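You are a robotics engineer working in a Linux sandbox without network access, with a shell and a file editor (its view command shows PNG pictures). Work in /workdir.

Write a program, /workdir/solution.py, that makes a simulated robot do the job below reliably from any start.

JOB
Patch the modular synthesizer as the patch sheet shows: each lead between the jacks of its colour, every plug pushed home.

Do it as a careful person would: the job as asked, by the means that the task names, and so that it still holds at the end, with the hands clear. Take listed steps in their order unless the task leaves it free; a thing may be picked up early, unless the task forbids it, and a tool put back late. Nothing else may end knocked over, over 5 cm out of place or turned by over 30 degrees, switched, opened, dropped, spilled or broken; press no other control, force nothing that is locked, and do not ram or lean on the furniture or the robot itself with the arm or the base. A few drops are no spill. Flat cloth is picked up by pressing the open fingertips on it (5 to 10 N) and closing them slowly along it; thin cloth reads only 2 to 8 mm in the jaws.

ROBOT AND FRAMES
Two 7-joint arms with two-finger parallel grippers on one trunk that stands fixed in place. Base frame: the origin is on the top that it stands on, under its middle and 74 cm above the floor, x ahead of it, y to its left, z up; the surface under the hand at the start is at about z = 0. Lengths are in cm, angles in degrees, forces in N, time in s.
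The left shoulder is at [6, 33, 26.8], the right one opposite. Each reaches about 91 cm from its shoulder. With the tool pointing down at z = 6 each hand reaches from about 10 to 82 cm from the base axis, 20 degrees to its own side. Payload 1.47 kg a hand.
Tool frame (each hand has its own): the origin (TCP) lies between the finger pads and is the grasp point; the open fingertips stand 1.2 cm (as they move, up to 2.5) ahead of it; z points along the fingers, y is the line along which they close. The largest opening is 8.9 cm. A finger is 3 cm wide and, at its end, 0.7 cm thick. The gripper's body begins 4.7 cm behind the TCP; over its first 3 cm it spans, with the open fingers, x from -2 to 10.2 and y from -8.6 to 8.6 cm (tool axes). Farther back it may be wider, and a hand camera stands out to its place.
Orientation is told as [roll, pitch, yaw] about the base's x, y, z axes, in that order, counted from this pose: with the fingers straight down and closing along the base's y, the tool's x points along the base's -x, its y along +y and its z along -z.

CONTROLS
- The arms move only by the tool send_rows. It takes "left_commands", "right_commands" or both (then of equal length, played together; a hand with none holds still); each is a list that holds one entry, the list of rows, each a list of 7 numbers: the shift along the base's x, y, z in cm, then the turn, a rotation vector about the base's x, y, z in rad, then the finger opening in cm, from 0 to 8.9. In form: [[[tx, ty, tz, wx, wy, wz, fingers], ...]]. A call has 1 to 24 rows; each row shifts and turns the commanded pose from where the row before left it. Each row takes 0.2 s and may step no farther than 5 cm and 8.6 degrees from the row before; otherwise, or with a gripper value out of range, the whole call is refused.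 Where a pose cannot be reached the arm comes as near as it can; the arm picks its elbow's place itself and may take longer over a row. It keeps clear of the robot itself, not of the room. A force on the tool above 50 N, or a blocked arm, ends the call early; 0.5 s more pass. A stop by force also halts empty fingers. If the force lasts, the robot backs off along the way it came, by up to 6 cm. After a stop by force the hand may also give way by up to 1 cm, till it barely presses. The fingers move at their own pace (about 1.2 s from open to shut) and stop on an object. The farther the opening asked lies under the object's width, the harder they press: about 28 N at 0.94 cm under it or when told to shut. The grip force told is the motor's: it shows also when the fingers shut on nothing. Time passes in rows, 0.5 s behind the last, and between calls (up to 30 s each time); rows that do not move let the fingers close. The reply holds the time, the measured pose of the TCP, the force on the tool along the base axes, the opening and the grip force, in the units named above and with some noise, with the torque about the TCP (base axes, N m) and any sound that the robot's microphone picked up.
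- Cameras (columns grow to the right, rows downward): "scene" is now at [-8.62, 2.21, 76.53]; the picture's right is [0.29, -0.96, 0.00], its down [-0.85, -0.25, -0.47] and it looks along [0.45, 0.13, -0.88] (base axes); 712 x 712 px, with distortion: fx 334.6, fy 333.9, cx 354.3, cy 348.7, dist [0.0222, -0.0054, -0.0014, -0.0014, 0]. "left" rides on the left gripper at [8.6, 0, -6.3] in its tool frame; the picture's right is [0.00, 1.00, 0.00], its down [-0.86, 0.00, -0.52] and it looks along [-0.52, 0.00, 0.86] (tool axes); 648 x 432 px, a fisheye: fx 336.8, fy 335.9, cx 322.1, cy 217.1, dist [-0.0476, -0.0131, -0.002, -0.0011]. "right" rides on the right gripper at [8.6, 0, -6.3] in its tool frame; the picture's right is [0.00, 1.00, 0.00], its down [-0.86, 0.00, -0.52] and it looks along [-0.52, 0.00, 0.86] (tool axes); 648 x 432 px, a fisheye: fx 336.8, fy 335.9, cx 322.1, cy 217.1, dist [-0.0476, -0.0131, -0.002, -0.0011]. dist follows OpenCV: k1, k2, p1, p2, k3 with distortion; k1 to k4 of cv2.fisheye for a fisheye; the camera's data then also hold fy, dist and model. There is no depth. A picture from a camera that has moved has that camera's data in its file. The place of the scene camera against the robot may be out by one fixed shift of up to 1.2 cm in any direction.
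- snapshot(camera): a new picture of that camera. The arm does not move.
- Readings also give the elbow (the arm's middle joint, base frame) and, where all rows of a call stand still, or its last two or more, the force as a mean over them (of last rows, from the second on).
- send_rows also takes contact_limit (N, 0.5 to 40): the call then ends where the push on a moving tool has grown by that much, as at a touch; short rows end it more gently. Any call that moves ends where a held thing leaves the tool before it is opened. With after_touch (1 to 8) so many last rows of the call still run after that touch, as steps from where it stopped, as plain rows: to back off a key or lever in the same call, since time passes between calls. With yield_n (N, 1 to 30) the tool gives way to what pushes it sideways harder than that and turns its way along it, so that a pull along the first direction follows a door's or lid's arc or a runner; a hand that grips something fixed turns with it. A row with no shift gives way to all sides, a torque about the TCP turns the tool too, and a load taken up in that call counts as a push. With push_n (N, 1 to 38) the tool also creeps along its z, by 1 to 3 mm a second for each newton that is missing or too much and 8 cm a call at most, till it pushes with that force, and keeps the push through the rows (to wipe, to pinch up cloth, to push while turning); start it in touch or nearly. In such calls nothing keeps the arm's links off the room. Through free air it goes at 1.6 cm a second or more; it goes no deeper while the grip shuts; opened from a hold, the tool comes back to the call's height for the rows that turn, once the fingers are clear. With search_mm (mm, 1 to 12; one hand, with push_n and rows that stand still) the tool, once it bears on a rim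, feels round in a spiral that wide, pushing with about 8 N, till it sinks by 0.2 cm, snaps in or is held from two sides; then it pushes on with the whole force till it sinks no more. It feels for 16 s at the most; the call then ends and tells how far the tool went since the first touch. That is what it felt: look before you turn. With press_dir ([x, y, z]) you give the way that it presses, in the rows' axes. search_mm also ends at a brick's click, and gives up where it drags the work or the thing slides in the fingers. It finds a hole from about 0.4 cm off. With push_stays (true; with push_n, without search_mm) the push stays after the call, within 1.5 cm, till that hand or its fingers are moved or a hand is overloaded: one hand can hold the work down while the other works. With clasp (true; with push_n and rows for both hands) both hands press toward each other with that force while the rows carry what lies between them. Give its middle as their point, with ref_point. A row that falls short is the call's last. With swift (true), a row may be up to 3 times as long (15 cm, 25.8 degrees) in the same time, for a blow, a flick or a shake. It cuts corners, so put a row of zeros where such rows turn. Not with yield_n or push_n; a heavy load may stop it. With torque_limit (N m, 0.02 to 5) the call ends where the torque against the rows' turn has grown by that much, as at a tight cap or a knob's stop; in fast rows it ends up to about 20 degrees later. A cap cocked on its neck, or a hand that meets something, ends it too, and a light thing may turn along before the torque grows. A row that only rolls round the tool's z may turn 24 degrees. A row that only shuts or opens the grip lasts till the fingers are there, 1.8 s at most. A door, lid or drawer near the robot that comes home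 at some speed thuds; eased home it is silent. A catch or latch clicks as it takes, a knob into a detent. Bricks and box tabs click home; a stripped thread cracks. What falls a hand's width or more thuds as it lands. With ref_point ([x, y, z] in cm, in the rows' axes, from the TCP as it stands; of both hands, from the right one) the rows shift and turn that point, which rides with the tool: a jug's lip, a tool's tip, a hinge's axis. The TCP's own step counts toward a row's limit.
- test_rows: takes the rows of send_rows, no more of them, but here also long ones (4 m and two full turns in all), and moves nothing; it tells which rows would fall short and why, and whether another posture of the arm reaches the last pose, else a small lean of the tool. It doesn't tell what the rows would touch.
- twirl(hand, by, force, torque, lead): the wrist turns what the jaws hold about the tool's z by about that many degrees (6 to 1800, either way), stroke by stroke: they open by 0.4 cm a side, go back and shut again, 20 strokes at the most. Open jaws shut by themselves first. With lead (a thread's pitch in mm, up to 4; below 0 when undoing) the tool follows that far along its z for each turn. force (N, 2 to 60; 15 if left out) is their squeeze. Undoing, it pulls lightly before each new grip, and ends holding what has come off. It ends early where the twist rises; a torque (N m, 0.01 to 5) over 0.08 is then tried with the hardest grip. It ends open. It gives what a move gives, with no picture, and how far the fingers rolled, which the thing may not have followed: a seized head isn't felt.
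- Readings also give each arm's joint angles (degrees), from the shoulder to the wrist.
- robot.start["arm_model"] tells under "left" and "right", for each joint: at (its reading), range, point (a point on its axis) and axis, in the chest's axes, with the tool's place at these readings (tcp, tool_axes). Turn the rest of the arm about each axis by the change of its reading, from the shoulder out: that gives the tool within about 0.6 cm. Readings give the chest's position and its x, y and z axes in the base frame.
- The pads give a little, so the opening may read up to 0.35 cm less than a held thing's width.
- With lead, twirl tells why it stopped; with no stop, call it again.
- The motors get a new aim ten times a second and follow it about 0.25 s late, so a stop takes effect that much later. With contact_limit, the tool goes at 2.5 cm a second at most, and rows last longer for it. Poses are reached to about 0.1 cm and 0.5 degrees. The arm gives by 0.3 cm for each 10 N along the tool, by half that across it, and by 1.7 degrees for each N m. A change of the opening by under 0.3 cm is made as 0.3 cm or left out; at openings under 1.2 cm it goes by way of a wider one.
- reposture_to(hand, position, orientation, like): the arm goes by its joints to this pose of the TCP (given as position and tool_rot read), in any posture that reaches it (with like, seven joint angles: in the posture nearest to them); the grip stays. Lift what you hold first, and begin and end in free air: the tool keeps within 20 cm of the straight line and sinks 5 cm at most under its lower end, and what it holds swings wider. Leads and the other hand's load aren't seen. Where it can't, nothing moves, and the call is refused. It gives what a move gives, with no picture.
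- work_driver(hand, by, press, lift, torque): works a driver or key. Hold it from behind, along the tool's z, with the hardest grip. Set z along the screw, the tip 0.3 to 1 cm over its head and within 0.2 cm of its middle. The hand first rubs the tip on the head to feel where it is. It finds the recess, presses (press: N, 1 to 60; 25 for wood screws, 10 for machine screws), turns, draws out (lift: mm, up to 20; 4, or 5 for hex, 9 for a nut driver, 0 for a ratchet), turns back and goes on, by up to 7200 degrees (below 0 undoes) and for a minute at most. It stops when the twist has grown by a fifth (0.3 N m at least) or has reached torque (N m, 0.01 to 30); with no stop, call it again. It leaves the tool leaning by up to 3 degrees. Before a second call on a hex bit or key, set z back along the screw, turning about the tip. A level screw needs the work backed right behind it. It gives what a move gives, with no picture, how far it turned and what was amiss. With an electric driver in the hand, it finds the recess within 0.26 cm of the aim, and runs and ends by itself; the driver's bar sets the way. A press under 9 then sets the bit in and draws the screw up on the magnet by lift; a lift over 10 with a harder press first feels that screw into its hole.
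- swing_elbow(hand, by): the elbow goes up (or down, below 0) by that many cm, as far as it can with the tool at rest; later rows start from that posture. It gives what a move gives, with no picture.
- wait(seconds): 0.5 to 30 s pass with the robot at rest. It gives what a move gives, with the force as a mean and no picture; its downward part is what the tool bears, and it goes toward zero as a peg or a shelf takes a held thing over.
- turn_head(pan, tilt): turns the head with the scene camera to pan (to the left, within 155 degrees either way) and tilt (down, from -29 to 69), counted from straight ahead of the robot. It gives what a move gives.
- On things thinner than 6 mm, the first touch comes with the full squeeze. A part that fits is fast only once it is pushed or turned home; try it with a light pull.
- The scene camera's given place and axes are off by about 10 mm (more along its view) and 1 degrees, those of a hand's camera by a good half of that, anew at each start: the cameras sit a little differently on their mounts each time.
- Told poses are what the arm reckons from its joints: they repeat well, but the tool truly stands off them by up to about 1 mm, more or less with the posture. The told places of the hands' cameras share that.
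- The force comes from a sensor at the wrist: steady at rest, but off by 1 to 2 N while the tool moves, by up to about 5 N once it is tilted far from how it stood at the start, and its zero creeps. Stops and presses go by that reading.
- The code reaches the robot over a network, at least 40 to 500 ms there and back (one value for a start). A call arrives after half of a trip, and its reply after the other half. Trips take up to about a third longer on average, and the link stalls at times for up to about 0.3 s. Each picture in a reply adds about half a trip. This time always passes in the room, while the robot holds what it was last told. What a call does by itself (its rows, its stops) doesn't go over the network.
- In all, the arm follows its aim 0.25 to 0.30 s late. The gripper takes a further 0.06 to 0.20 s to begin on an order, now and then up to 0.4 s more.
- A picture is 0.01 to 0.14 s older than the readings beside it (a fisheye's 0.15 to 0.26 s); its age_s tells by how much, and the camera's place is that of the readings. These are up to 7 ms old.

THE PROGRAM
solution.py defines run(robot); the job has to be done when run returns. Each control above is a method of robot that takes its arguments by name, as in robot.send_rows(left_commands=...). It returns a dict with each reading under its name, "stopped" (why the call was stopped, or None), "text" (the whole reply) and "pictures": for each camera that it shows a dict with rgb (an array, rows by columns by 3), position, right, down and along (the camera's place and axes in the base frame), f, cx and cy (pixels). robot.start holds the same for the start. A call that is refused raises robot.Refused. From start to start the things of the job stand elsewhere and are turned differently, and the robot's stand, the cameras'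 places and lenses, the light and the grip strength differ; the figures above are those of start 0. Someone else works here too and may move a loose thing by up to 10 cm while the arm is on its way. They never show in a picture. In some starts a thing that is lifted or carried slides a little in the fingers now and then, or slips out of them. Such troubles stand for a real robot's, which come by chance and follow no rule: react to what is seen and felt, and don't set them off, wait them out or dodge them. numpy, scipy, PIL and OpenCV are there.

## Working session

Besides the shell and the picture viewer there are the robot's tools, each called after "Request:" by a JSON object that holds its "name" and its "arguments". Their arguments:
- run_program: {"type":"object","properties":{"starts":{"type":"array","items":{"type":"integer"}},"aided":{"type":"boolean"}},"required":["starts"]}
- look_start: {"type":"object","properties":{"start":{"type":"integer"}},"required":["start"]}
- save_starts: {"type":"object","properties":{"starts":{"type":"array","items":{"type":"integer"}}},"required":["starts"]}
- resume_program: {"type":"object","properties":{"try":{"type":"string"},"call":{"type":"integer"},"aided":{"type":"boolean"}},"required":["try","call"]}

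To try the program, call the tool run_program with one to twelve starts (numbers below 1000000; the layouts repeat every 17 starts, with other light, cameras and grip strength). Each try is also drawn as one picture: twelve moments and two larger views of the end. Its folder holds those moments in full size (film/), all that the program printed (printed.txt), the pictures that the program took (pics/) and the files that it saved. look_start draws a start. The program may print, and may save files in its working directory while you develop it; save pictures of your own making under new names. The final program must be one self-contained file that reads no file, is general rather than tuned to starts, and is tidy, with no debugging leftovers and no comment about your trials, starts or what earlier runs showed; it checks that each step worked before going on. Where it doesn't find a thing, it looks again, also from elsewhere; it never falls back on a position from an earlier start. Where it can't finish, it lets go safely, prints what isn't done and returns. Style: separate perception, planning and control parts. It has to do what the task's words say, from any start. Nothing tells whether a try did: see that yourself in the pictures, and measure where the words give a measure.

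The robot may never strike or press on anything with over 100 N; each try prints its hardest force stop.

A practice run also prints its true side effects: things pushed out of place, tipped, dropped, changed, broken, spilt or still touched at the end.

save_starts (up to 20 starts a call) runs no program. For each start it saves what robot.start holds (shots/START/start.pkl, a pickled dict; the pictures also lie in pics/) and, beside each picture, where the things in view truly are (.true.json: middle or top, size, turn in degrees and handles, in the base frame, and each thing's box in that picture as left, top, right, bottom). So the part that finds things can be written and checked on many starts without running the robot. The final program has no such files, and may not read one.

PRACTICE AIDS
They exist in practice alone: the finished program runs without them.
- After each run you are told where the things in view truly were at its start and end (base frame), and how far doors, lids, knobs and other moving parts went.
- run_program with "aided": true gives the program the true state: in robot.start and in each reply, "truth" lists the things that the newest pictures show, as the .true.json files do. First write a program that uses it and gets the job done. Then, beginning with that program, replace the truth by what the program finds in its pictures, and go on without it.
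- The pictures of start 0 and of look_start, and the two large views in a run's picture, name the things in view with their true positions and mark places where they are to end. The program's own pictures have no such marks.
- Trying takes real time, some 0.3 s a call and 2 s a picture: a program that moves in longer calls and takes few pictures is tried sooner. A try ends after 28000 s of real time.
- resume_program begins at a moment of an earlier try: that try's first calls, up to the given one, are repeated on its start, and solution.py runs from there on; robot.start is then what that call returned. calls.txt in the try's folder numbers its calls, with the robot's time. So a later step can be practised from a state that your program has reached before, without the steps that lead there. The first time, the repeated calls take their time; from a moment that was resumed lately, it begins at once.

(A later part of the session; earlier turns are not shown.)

Request:
{"name": "run_program", "arguments": {"starts": [68,70,71,73,74,75,77,79,82,83,84]}}

```text
start 68: the program ran to its end; ended at 528 s after 315 calls; force stops 0; side effects: none; picture: runs/027_start68/film.png
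truly, at the start (base frame, cm): red patch lead middle [30.4, 55.5, 0.8]; red plug middle [20.6, 57.5, 1.1], turned -90.0 degrees; red plug middle [20.6, 53.5, 1.1], turned -90.0 degrees; yellow patch lead middle [30.4, 47.5, 0.8]; yellow plug middle [20.6, 49.5, 1.1], turned -90.0 degrees; yellow plug middle [20.6, 45.5, 1.1], turned -90.0 degrees; green patch lead middle [29.2, -3.7, 0.8]; green plug middle [19.4, -1.9, 1.1], turned -89.0 degrees; green plug middle [19.5, -5.9, 1.1], turned -89.0 degrees; blue patch lead middle [29.3, -11.7, 0.8]; blue plug middle [19.6, -9.9, 1.1], turned -89.0 degrees; blue plug middle [19.7, -13.9, 1.1], turned -89.0 degrees; purple patch lead middle [29.5, -19.6, 0.8]; purple plug middle [19.8, -17.9, 1.1], turned -89.0 degrees; purple plug middle [19.9, -21.9, 1.1], turned -89.0 degrees; teal t-shirt middle [32.2, 73.2, 4.8], its own corners (two of the hem, then the upper outer ends) [[33.1, 63.8, 0.7], [30.3, 74.2, 0.6], [45.2, 65.1, 1.6], [26.3, 66.3, 0.5]], the middle of its top edge [35.5, 84.2, 0.9], 12% lying open
truly, at the end (base frame, cm): red patch lead middle [19.4, 31.9, 8.4]; red plug middle [22.1, 25.2, 6.4], turned -28.0 degrees; red plug middle [25.7, 36.4, 6.4], turned 106.0 degrees; yellow patch lead middle [20.4, 27.1, 8.3]; yellow plug middle [21.7, 36.3, 6.4], turned 106.0 degrees; yellow plug middle [26.2, 19.8, 6.4], turned -68.0 degrees; green patch lead middle [21.3, 20.3, 8.9]; green plug middle [26.1, 25.3, 6.4], turned -107.0 degrees; green plug middle [26.4, 14.2, 6.4], turned 76.0 degrees; blue patch lead middle [21.2, 14.5, 8.7]; blue plug middle [26.6, 8.7, 6.4], turned 77.0 degrees; blue plug middle [22.3, 19.6, 6.4], turned -175.0 degrees; purple patch lead middle [19.0, 11.0, 6.4]; purple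 plug middle [22.6, 8.5, 6.4], turned 76.0 degrees; purple plug middle [22.4, 14.1, 6.4], turned -174.0 degrees; teal t-shirt middle [32.2, 73.2, 4.8], its own corners (two of the hem, then the upper outer ends) [[33.1, 63.8, 0.7], [30.3, 74.2, 0.6], [45.2, 65.1, 1.6], [26.3, 66.3, 0.5]], the middle of its top edge [35.5, 84.2, 0.9], 12% lying open
cpu 44.0 t 528.4

start 70: the program ran to its end; ended at 803 s after 409 calls; force stops 0; side effects: none; picture: runs/027_start70/film.png
truly, at the start (base frame, cm): red patch lead middle [25.4, 65.5, 0.8]; red plug middle [15.6, 67.5, 1.1], turned -90.0 degrees; red plug middle [15.6, 63.5, 1.1], turned -90.0 degrees; yellow patch lead middle [25.4, 57.5, 0.8]; yellow plug middle [15.6, 59.5, 1.1], turned -90.0 degrees; yellow plug middle [15.6, 55.5, 1.1], turned -90.0 degrees; green patch lead middle [22.5, 6.6, 0.8]; green plug middle [12.7, 8.2, 1.1], turned -87.0 degrees; green plug middle [12.9, 4.2, 1.1], turned -87.0 degrees; blue patch lead middle [22.9, -1.4, 0.8]; blue plug middle [13.1, 0.2, 1.1], turned -87.0 degrees; blue plug middle [13.3, -3.8, 1.1], turned -87.0 degrees; purple patch lead middle [23.3, -9.3, 0.8]; purple plug middle [13.5, -7.8, 1.1], turned -87.0 degrees; purple plug middle [13.6, -11.8, 1.1], turned -87.0 degrees; orange polishing cloth middle [26.1, -28.4, 1.7], its own corners [[19.7, -22.3, 0.1], [17.1, -29.9, 0.6], [34.2, -30.6, 0.1], [30.6, -19.4, 0.1]], 26% lying open
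truly, at the end (base frame, cm): red patch lead middle [14.5, 42.2, 6.7]; red plug middle [16.3, 36.0, 6.5], turned -27.0 degrees; red plug middle [20.1, 47.2, 6.4], turned 112.0 degrees; yellow patch lead middle [16.1, 39.4, 7.5]; yellow plug middle [16.1, 47.1, 6.4], turned 107.0 degrees; yellow plug middle [20.4, 30.5, 6.4], turned -97.0 degrees; green patch lead middle [21.5, 32.0, 11.8]; green plug middle [20.3, 36.1, 6.5], turned -103.0 degrees; green plug middle [20.5, 25.0, 6.4], turned 75.0 degrees; blue patch lead middle [14.5, 24.0, 7.4]; blue plug middle [20.6, 19.4, 6.5], turned 81.0 degrees; blue plug middle [16.4, 30.5, 6.4], turned -177.0 degrees; purple patch lead middle [13.0, 21.7, 6.7]; purple plug middle [16.6, 19.4, 6.5], turned 77.0 degrees; purple plug middle [16.5, 24.9, 6.5], turned -175.0 degrees; teal t-shirt middle [27.2, 83.2, 4.8], its own corners (two of the hem, then the upper outer ends) [[28.1, 73.8, 0.7], [25.3, 84.2, 0.6], [40.2, 75.1, 1.6], [21.3, 76.3, 0.5]], the middle of its top edge [30.5, 94.2, 0.9], 12% lying open
Mishap: the red cable cannot be got at
Mishap: the red cable cannot be got at
Mishap: the red cable cannot be got at
Mishap: the red cable cannot be got at
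Mishap: the red cable cannot be got at
Not done: the red cable still leans on the robot.
cpu 108.2 t 802.4

start 71: the program ran to its end; ended at 578 s after 332 calls; force stops 0; side effects: none; picture: runs/027_start71/film.png
truly, at the start (base frame, cm): red patch lead middle [37.6, 60.9, 0.8]; red plug middle [27.8, 62.5, 1.1], turned -87.0 degrees; red plug middle [28.0, 58.5, 1.1], turned -87.0 degrees; yellow patch lead middle [38.0, 53.0, 0.8]; yellow plug middle [28.2, 54.5, 1.1], turned -87.0 degrees; yellow plug middle [28.3, 50.5, 1.1], turned -87.0 degrees; green patch lead middle [35.4, 1.5, 0.8]; green plug middle [25.6, 3.5, 1.1], turned -90.0 degrees; green plug middle [25.6, -0.5, 1.1], turned -90.0 degrees; blue patch lead middle [35.4, -6.5, 0.8]; blue plug middle [25.6, -4.5, 1.1], turned -90.0 degrees; blue plug middle [25.6, -8.5, 1.1], turned -90.0 degrees; purple patch lead middle [35.4, -14.5, 0.8]; purple plug middle [25.6, -12.5, 1.1], turned -90.0 degrees; purple plug middle [25.6, -16.5, 1.1], turned -90.0 degrees; wide lead tray middle [33.0, -6.5, 0.5], turned -90.0 degrees
truly, at the end (base frame, cm): red patch lead middle [24.0, 36.8, 8.5]; red plug middle [26.1, 30.0, 6.4], turned -24.0 degrees; red plug middle [30.8, 40.8, 6.4], turned 105.0 degrees; yellow patch lead middle [24.5, 31.9, 8.3]; yellow plug middle [26.8, 41.1, 6.5], turned 106.0 degrees; yellow plug middle [29.8, 24.2, 6.4], turned -96.0 degrees; green patch lead middle [24.9, 24.9, 8.7]; green plug middle [30.1, 29.7, 6.4], turned -100.0 degrees; green plug middle [29.5, 18.7, 6.4], turned 75.0 degrees; blue patch lead middle [23.7, 18.1, 7.1]; blue plug middle [29.1, 13.1, 6.4], turned 76.0 degrees; blue plug middle [25.8, 24.4, 6.4],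 turned -174.0 degrees; purple patch lead middle [22.0, 16.0, 6.4]; purple plug middle [25.1, 13.4, 6.4], turned 77.0 degrees; purple plug middle [25.5, 18.9, 6.4], turned -175.0 degrees; teal t-shirt middle [37.2, 78.2, 4.8], its own corners (two of the hem, then the upper outer ends) [[38.1, 68.8, 0.7], [35.3, 79.2, 0.6], [50.2, 70.1, 1.6], [31.3, 71.3, 0.5]], the middle of its top edge [40.5, 89.2, 0.9], 12% lying open
cpu 39.2 t 577.4

start 73: the program ran to its end; ended at 866 s after 417 calls; force stops 0; side effects: none; picture: runs/027_start73/film.png
truly, at the start (base frame, cm): red patch lead middle [25.4, 60.5, 0.8]; red plug middle [15.7, 62.5, 1.1], turned -90.0 degrees; red plug middle [15.7, 58.5, 1.1], turned -90.0 degrees; yellow patch lead middle [25.4, 52.5, 0.8]; yellow plug middle [15.7, 54.5, 1.1], turned -90.0 degrees; yellow plug middle [15.7, 50.5, 1.1], turned -90.0 degrees; green patch lead middle [25.4, 1.5, 0.8]; green plug middle [15.7, 3.5, 1.1], turned -90.0 degrees; green plug middle [15.6, -0.5, 1.1], turned -90.0 degrees; blue patch lead middle [25.4, -6.5, 0.8]; blue plug middle [15.6, -4.5, 1.1], turned -90.0 degrees; blue plug middle [15.6, -8.5, 1.1], turned -90.0 degrees; purple patch lead middle [25.4, -14.5, 0.8]; purple plug middle [15.6, -12.5, 1.1], turned -90.0 degrees; purple plug middle [15.6, -16.5, 1.1], turned -90.0 degrees; teal t-shirt middle [27.3, 78.2, 4.8], its own corners (two of the hem, then the upper outer ends) [[28.1, 68.8, 0.7], [25.4, 79.2, 0.6], [40.2, 70.1, 1.6], [21.3, 71.3, 0.5]], the middle of its top edge [30.5, 89.2, 0.9], 12% lying open
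truly, at the end (base frame, cm): red patch lead middle [27.4, 36.5, 13.7]; red plug middle [21.1, 30.9, 6.4], turned -40.0 degrees; red plug middle [26.2, 41.5, 6.4], turned 102.0 degrees; yellow patch lead middle [19.3, 32.8, 8.9]; yellow plug middle [22.2, 41.9, 6.4], turned 98.0 degrees; yellow plug middle [24.5, 25.0, 6.4], turned -105.0 degrees; green patch lead middle [19.6, 26.1, 9.0]; green plug middle [25.1, 30.5, 6.4], turned -117.0 degrees; green plug middle [23.9, 19.4, 6.4], turned 65.0 degrees; blue patch lead middle [17.8, 19.4, 8.7]; blue plug middle [23.4, 13.9, 6.4], turned 69.0 degrees; blue plug middle [20.5, 25.4, 6.4], turned 177.0 degrees; purple patch lead middle [23.9, 8.7, 5.3]; purple plug middle [32.5, -3.1, 1.1], turned -89.0 degrees; purple plug middle [19.9, 19.9, 6.5], turned -179.0 degrees; teal t-shirt middle [27.3, 78.2, 4.8], its own corners (two of the hem, then the upper outer ends) [[28.1, 68.8, 0.7], [25.4, 79.2, 0.6], [40.2, 70.1, 1.6], [21.3, 71.3, 0.5]], the middle of its top edge [30.5, 89.2, 0.9], 12% lying open
Mishap: the jacks do not show where they were
Mishap: the left hand cannot get at the purple plug
Mishap: the plug slipped out of the right hand
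Mishap: the plug slipped out of the right hand
Mishap: the plug slipped out of the right hand
Mishap: the plug slipped out of the right hand
Mishap: the plug slipped out of the right hand
Not done: the purple lead is not patched.
cpu 74.5 t 865.8

start 74: the program ran to its end; ended at 781 s after 418 calls; force stops 0; side effects: synth red lead is still touched; picture: runs/027_start74/film.png
truly, at the start (base frame, cm): red patch lead middle [27.0, 65.7, 0.8]; red plug middle [17.2, 67.4, 1.1], turned -88.0 degrees; red plug middle [17.3, 63.4, 1.1], turned -88.0 degrees; yellow patch lead middle [27.3, 57.8, 0.8]; yellow plug middle [17.5, 59.4, 1.1], turned -88.0 degrees; yellow plug middle [17.6, 55.4, 1.1], turned -88.0 degrees; green patch lead middle [25.4, 6.5, 0.8]; green plug middle [15.7, 8.5, 1.1], turned -90.0 degrees; green plug middle [15.7, 4.5, 1.1], turned -90.0 degrees; blue patch lead middle [25.4, -1.5, 0.8]; blue plug middle [15.6, 0.5, 1.1], turned -90.0 degrees; blue plug middle [15.6, -3.5, 1.1], turned -90.0 degrees; purple patch lead middle [25.4, -9.5, 0.8]; purple plug middle [15.6, -7.5, 1.1], turned -90.0 degrees; purple plug middle [15.6, -11.5, 1.1], turned -90.0 degrees; patch sheet middle [53.1, 26.2, 13.3], turned -92.0 degrees
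truly, at the end (base frame, cm): red patch lead middle [16.6, 37.9, 8.7]; red plug middle [19.8, 31.3, 6.6], turned -20.0 degrees; red plug middle [21.4, 43.0, 6.4], turned 116.0 degrees; yellow patch lead middle [19.3, 34.4, 7.9]; yellow plug middle [17.5, 42.2, 6.5], turned 118.0 degrees; yellow plug middle [24.8, 26.7, 6.7], turned -85.0 degrees; green patch lead middle [29.2, 26.5, 12.9]; green plug middle [23.7, 32.2, 6.6], turned -95.0 degrees; green plug middle [26.0, 21.3, 6.9], turned 87.0 degrees; blue patch lead middle [20.8, 20.7, 9.1]; blue plug middle [27.2, 15.9, 6.9], turned 85.0 degrees; blue plug middle [20.9, 25.9, 6.7], turned -164.0 degrees; purple patch lead middle [19.4, 16.9, 6.9]; purple plug middle [23.2, 15.1, 6.9], turned 89.0 degrees; purple plug middle [22.1, 20.5, 6.9], turned -166.0 degrees; teal t-shirt middle [27.3, 83.2, 4.8], its own corners (two of the hem, then the upper outer ends) [[28.1, 73.8, 0.7], [25.4, 84.2, 0.6], [40.2, 75.1, 1.6], [21.3, 76.3, 0.5]], the middle of its top edge [30.5, 94.2, 0.9], 12% lying open
Mishap: the left hand missed the red cable
Mishap: stopped in row 5 (left hand): the force on the tool changed by as much as was asked; the commanded pose now lies on the row's line, as far along as the tool got
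Mishap: the red cable cannot be got at
Mishap: the red cable cannot be got at
Mishap: the red cable cannot be got at
Not done: the red cable still leans on the robot.
cpu 117.8 t 781.1

start 75: the program ran to its end; ended at 628 s after 331 calls; force stops 0; side effects: none; picture: runs/027_start75/film.png
truly, at the start (base frame, cm): red patch lead middle [29.6, 60.7, 0.8]; red plug middle [19.8, 62.5, 1.1], turned -89.0 degrees; red plug middle [19.9, 58.5, 1.1], turned -89.0 degrees; yellow patch lead middle [29.7, 52.7, 0.8]; yellow plug middle [20.0, 54.5, 1.1], turned -89.0 degrees; yellow plug middle [20.1, 50.5, 1.1], turned -89.0 degrees; green patch lead middle [30.4, 1.5, 0.8]; green plug middle [20.7, 3.5, 1.1], turned -90.0 degrees; green plug middle [20.6, -0.5, 1.1], turned -90.0 degrees; blue patch lead middle [30.4, -6.5, 0.8]; blue plug middle [20.6, -4.5, 1.1], turned -90.0 degrees; blue plug middle [20.6, -8.5, 1.1], turned -90.0 degrees; purple patch lead middle [30.4, -14.5, 0.8]; purple plug middle [20.6, -12.5, 1.1], turned -90.0 degrees; purple plug middle [20.6, -16.5, 1.1], turned -90.0 degrees; teal t-shirt middle [32.3, 78.2, 4.8], its own corners (two of the hem, then the upper outer ends) [[33.1, 68.8, 0.7], [30.4, 79.2, 0.6], [45.2, 70.1, 1.6], [26.3, 71.3, 0.5]], the middle of its top edge [35.5, 89.2, 0.9], 12% lying open
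truly, at the end (base frame, cm): red patch lead middle [18.2, 36.6, 8.3]; red plug middle [20.8, 29.8, 6.4], turned -19.0 degrees; red plug middle [24.5, 41.0, 6.4], turned 105.0 degrees; yellow patch lead middle [19.2, 31.7, 8.1]; yellow plug middle [20.5, 40.9, 6.4], turned 105.0 degrees; yellow plug middle [25.0, 24.3, 6.4], turned -96.0 degrees; green patch lead middle [19.9, 24.8, 9.0]; green plug middle [24.8, 29.9, 6.4], turned -105.0 degrees; green plug middle [25.1, 18.8, 6.4], turned 75.0 degrees; blue patch lead middle [19.4, 17.8, 7.1]; blue plug middle [25.3, 13.2, 6.4], turned 76.0 degrees; blue plug middle [21.0, 24.2, 6.4], turned -174.0 degrees; purple patch lead middle [17.9, 15.7, 6.4]; purple plug middle [21.3, 13.1, 6.4], turned 75.0 degrees; purple plug middle [21.1, 18.7, 6.5], turned -174.0 degrees; teal t-shirt middle [32.3, 78.2, 4.8], its own corners (two of the hem, then the upper outer ends) [[33.1, 68.8, 0.7], [30.4, 79.2, 0.6], [45.2, 70.1, 1.6], [26.3, 71.3, 0.5]], the middle of its top edge [35.5, 89.2, 0.9], 12% lying open
Mishap: the left hand missed the red cable
cpu 49.2 t 627.5

start 77: the program ran to its end; ended at 733 s after 358 calls; force stops 0; side effects: none; picture: runs/027_start77/film.png
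truly, at the start (base frame, cm): red patch lead middle [35.4, 60.5, 0.8]; red plug middle [25.6, 62.5, 1.1], turned -90.0 degrees; red plug middle [25.6, 58.5, 1.1], turned -90.0 degrees; yellow patch lead middle [35.4, 52.5, 0.8]; yellow plug middle [25.6, 54.5, 1.1], turned -90.0 degrees; yellow plug middle [25.6, 50.5, 1.1], turned -90.0 degrees; green patch lead middle [35.5, -0.9, 0.8]; green plug middle [26.1, 2.4, 1.1], turned -98.0 degrees; green plug middle [25.5, -1.5, 1.1], turned -98.0 degrees; blue patch lead middle [34.3, -8.8, 0.8]; blue plug middle [25.0, -5.5, 1.1], turned -98.0 degrees; blue plug middle [24.4, -9.4, 1.1], turned -98.0 degrees; purple patch lead middle [33.2, -16.7, 0.8]; purple plug middle [23.9, -13.4, 1.1], turned -98.0 degrees; purple plug middle [23.3, -17.4, 1.1], turned -98.0 degrees; patch sheet middle [63.2, 21.4, 13.3], turned -90.0 degrees
truly, at the end (base frame, cm): red patch lead middle [26.0, 36.4, 8.5]; red plug middle [27.8, 29.6, 6.4], turned -26.0 degrees; red plug middle [33.0, 40.2, 6.5], turned 111.0 degrees; yellow patch lead middle [26.4, 31.6, 8.1]; yellow plug middle [29.1, 40.7, 6.5], turned 107.0 degrees; yellow plug middle [31.2, 23.7, 6.4], turned -96.0 degrees; green patch lead middle [26.5, 24.5, 8.6]; green plug middle [31.8, 29.2, 6.4], turned -58.0 degrees; green plug middle [30.6, 18.2, 6.4], turned 81.0 degrees; blue patch lead middle [24.6, 17.8, 7.2]; blue plug middle [29.9, 12.6, 6.4], turned 77.0 degrees; blue plug middle [27.2, 24.1, 6.4], turned -177.0 degrees; purple patch lead middle [22.8, 15.7, 6.5]; purple plug middle [26.0, 13.1, 6.4], turned 77.0 degrees; purple plug middle [26.6, 18.6, 6.4], turned -176.0 degrees; teal t-shirt middle [37.2, 78.2, 4.8], its own corners (two of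 the hem, then the upper outer ends) [[38.1, 68.8, 0.7], [35.3, 79.2, 0.6], [50.2, 70.1, 1.6], [31.3, 71.3, 0.5]], the middle of its top edge [40.5, 89.2, 0.9], 12% lying open
Mishap: the free green plug does not show hanging still
cpu 42.1 t 732.5

start 79: the program ran to its end; ended at 541 s after 315 calls; force stops 0; side effects: none; picture: runs/027_start79/film.png
truly, at the start (base frame, cm): red patch lead middle [30.7, 65.6, 0.8]; red plug middle [20.9, 67.3, 1.1], turned -88.0 degrees; red plug middle [21.0, 63.3, 1.1], turned -88.0 degrees; yellow patch lead middle [30.9, 57.7, 0.8]; yellow plug middle [21.2, 59.3, 1.1], turned -88.0 degrees; yellow plug middle [21.3, 55.3, 1.1], turned -88.0 degrees; green patch lead middle [29.9, 5.4, 0.8]; green plug middle [20.2, 7.8, 1.1], turned -92.0 degrees; green plug middle [20.0, 3.8, 1.1], turned -92.0 degrees; blue patch lead middle [29.5, -2.6, 0.8]; blue plug middle [19.9, -0.2, 1.1], turned -92.0 degrees; blue plug middle [19.8, -4.2, 1.1], turned -92.0 degrees; purple patch lead middle [29.3, -10.5, 0.8]; purple plug middle [19.6, -8.2, 1.1], turned -92.0 degrees; purple plug middle [19.5, -12.2, 1.1], turned -92.0 degrees; patch sheet middle [54.9, 24.0, 13.3], turned -89.0 degrees
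truly, at the end (base frame, cm): red patch lead middle [21.1, 42.0, 8.4]; red plug middle [22.7, 35.2, 6.4], turned -44.0 degrees; red plug middle [28.0, 45.7, 6.4], turned 106.0 degrees; yellow patch lead middle [21.4, 37.1, 7.9]; yellow plug middle [24.0, 46.2, 6.4], turned 106.0 degrees; yellow plug middle [26.0, 29.2, 6.4], turned -96.0 degrees; green patch lead middle [21.1, 30.1, 8.8]; green plug middle [26.6, 34.7, 6.4], turned -104.0 degrees; green plug middle [25.3, 23.7, 6.4], turned 77.0 degrees; blue patch lead middle [19.5, 23.3, 7.3]; blue plug middle [24.7, 18.1, 6.4], turned 76.0 degrees; blue plug middle [22.0, 29.6, 6.5], turned -174.0 degrees; purple patch lead middle [17.7, 21.3, 6.5]; purple plug middle [20.7, 18.6, 6.5], turned 76.0 degrees; purple plug middle [21.4, 24.1, 6.5], turned -175.0 degrees; orange polishing cloth middle [31.1, -28.5, 1.7], its own corners [[24.6, -22.3, 0.1], [22.1, -29.9, 0.6], [39.2, -30.6, 0.1], [35.6, -19.4, 0.1]], 26% lying open
cpu 41.2 t 541.3

start 82: the program ran to its end; ended at 639 s after 353 calls; force stops 0; side effects: none; picture: runs/027_start82/film.png
truly, at the start (base frame, cm): red patch lead middle [30.4, 65.4, 0.8]; red plug middle [20.7, 67.5, 1.1], turned -90.0 degrees; red plug middle [20.7, 63.5, 1.1], turned -90.0 degrees; yellow patch lead middle [30.4, 57.5, 0.8]; yellow plug middle [20.7, 59.5, 1.1], turned -90.0 degrees; yellow plug middle [20.7, 55.5, 1.1], turned -90.0 degrees; green patch lead middle [30.4, 6.5, 0.8]; green plug middle [20.7, 8.5, 1.1], turned -90.0 degrees; green plug middle [20.7, 4.5, 1.1], turned -90.0 degrees; blue patch lead middle [30.4, -1.5, 0.8]; blue plug middle [20.6, 0.5, 1.1], turned -90.0 degrees; blue plug middle [20.6, -3.5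, 1.1], turned -90.0 degrees; purple patch lead middle [30.4, -9.5, 0.8]; purple plug middle [20.6, -7.5, 1.1], turned -90.0 degrees; purple plug middle [20.6, -11.5, 1.1], turned -90.0 degrees; teal t-shirt middle [32.3, 83.2, 4.8], its own corners (two of the hem, then the upper outer ends) [[33.1, 73.8, 0.7], [30.4, 84.2, 0.6], [45.2, 75.1, 1.6], [26.3, 76.3, 0.5]], the middle of its top edge [35.5, 94.2, 0.9], 12% lying open
truly, at the end (base frame, cm): red patch lead middle [20.6, 40.7, 8.5]; red plug middle [22.8, 34.0, 6.4], turned -31.0 degrees; red plug middle [27.2, 44.9, 6.5], turned 113.0 degrees; yellow patch lead middle [21.2, 35.7, 8.2]; yellow plug middle [23.3, 45.1, 6.4], turned 114.0 degrees; yellow plug middle [26.6, 28.3, 6.4], turned -94.0 degrees; green patch lead middle [21.6, 29.0, 8.9]; green plug middle [26.8, 33.8, 6.5], turned -107.0 degrees; green plug middle [26.4, 22.7, 6.4], turned 76.0 degrees; blue patch lead middle [20.5, 22.1, 7.2]; blue plug middle [26.2, 17.2, 6.4], turned 76.0 degrees; blue plug middle [22.6, 28.4, 6.4], turned -174.0 degrees; purple patch lead middle [18.8, 19.8, 6.4]; purple plug middle [22.2, 17.4, 6.4], turned 84.0 degrees; purple plug middle [22.4, 22.9, 6.4], turned -177.0 degrees; teal t-shirt middle [32.3, 83.2, 4.8], its own corners (two of the hem, then the upper outer ends) [[33.1, 73.8, 0.7], [30.4, 84.2, 0.6], [45.2, 75.1, 1.6], [26.3, 76.3, 0.5]], the middle of its top edge [35.5, 94.2, 0.9], 12% lying open
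cpu 38.5 t 638.8

start 83: the program ran to its end; ended at 560 s after 321 calls; force stops 0; side effects: none; picture: runs/027_start83/film.png
truly, at the start (base frame, cm): red patch lead middle [30.4, 60.4, 0.8]; red plug middle [20.7, 62.5, 1.1], turned -90.0 degrees; red plug middle [20.7, 58.5, 1.1], turned -90.0 degrees; yellow patch lead middle [30.4, 52.5, 0.8]; yellow plug middle [20.7, 54.5, 1.1], turned -90.0 degrees; yellow plug middle [20.7, 50.5, 1.1], turned -90.0 degrees; green patch lead middle [30.7, -1.1, 0.8]; green plug middle [21.3, 2.4, 1.1], turned -99.0 degrees; green plug middle [20.7, -1.5, 1.1], turned -99.0 degrees; blue patch lead middle [29.4, -9.0, 0.8]; blue plug middle [20.1, -5.5, 1.1], turned -99.0 degrees; blue plug middle [19.5, -9.4, 1.1], turned -99.0 degrees; purple patch lead middle [28.1, -16.9, 0.8]; purple plug middle [18.8, -13.4, 1.1], turned -99.0 degrees; purple plug middle [18.2, -17.3, 1.1], turned -99.0 degrees; teal t-shirt middle [32.3, 78.2, 4.8], its own corners (two of the hem, then the upper outer ends) [[33.1, 68.8, 0.7], [30.4, 79.2, 0.6], [45.2, 70.1, 1.6], [26.3, 71.3, 0.5]], the middle of its top edge [35.5, 89.2, 0.9], 12% lying open
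truly, at the end (base frame, cm): red patch lead middle [20.7, 36.3, 8.1]; red plug middle [22.7, 29.5, 6.4], turned -45.0 degrees; red plug middle [27.0, 40.5, 6.4], turned 106.0 degrees; yellow patch lead middle [21.4, 31.6, 7.7]; yellow plug middle [23.1, 40.6, 6.4], turned 108.0 degrees; yellow plug middle [26.5, 23.9, 6.4], turned -98.0 degrees; green patch lead middle [21.5, 24.6, 9.1]; green plug middle [26.7, 29.4, 6.4], turned -108.0 degrees; green plug middle [26.3, 18.3, 6.5], turned 76.0 degrees; blue patch lead middle [20.4, 17.7, 7.3]; blue plug middle [26.1, 12.8, 6.4], turned 69.0 degrees; blue plug middle [22.5, 24.0, 6.5], turned -175.0 degrees; purple patch lead middle [18.8, 15.3, 6.5]; purple plug middle [22.1, 12.9, 6.4], turned 97.0 degrees; purple plug middle [22.3, 18.4, 6.4], turned -175.0 degrees; teal t-shirt middle [32.3, 78.2, 4.8], its own corners (two of the hem, then the upper outer ends) [[33.1, 68.8, 0.7], [30.4, 79.2, 0.6], [45.2, 70.1, 1.6], [26.3, 71.3, 0.5]], the middle of its top edge [35.5, 89.2, 0.9], 12% lying open
Mishap: the jacks do not show where they were
cpu 42.6 t 560.2

start 84: the program ran to its end; ended at 505 s after 306 calls; force stops 0; side effects: none; picture: runs/027_start84/film.png
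truly, at the start (base frame, cm): red patch lead middle [30.4, 60.4, 0.8]; red plug middle [20.7, 62.5, 1.1], turned -90.0 degrees; red plug middle [20.7, 58.5, 1.1], turned -90.0 degrees; yellow patch lead middle [30.4, 52.5, 0.8]; yellow plug middle [20.7, 54.5, 1.1], turned -90.0 degrees; yellow plug middle [20.7, 50.5, 1.1], turned -90.0 degrees; green patch lead middle [31.7, -1.2, 0.8]; green plug middle [22.5, 2.5, 1.1], turned -100.0 degrees; green plug middle [21.8, -1.4, 1.1], turned -100.0 degrees; blue patch lead middle [30.3, -9.1, 0.8]; blue plug middle [21.1, -5.3, 1.1], turned -100.0 degrees; blue plug middle [20.4, -9.3, 1.1], turned -100.0 degrees; purple patch lead middle [28.9, -16.9, 0.8]; purple plug middle [19.6, -13.2, 1.1], turned -100.0 degrees; purple plug middle [18.9, -17.1, 1.1], turned -100.0 degrees; patch sheet middle [54.8, 24.3, 13.3], turned -91.0 degrees
truly, at the end (base frame, cm): red patch lead middle [21.3, 36.9, 8.5]; red plug middle [23.2, 30.1, 6.4], turned -18.0 degrees; red plug middle [28.3, 40.8, 6.5], turned 105.0 degrees; yellow patch lead middle [21.6, 32.1, 8.2]; yellow plug middle [24.3, 41.2, 6.5], turned 105.0 degrees; yellow plug middle [26.6, 24.2, 6.4], turned -96.0 degrees; green patch lead middle [21.8, 25.1, 8.7]; green plug middle [27.1, 29.7, 6.4], turned -97.0 degrees; green plug middle [26.0, 18.7, 6.4], turned 75.0 degrees; blue patch lead middle [20.2, 18.3, 7.2]; blue plug middle [25.5, 13.2, 6.5], turned 77.0 degrees; blue plug middle [22.6, 24.6, 6.4], turned -176.0 degrees; purple patch lead middle [18.4, 16.3, 6.5]; purple plug middle [21.5, 13.6, 6.4], turned 75.0 degrees; purple plug middle [22.1, 19.1, 6.5], turned -175.0 degrees; teal t-shirt middle [32.3, 78.2, 4.8], its own corners (two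 of the hem, then the upper outer ends) [[33.1, 68.8, 0.7], [30.4, 79.2, 0.6], [45.2, 70.1, 1.6], [26.3, 71.3, 0.5]], the middle of its top edge [35.5, 89.2, 0.9], 12% lying open
cpu 40.9 t 504.8
```

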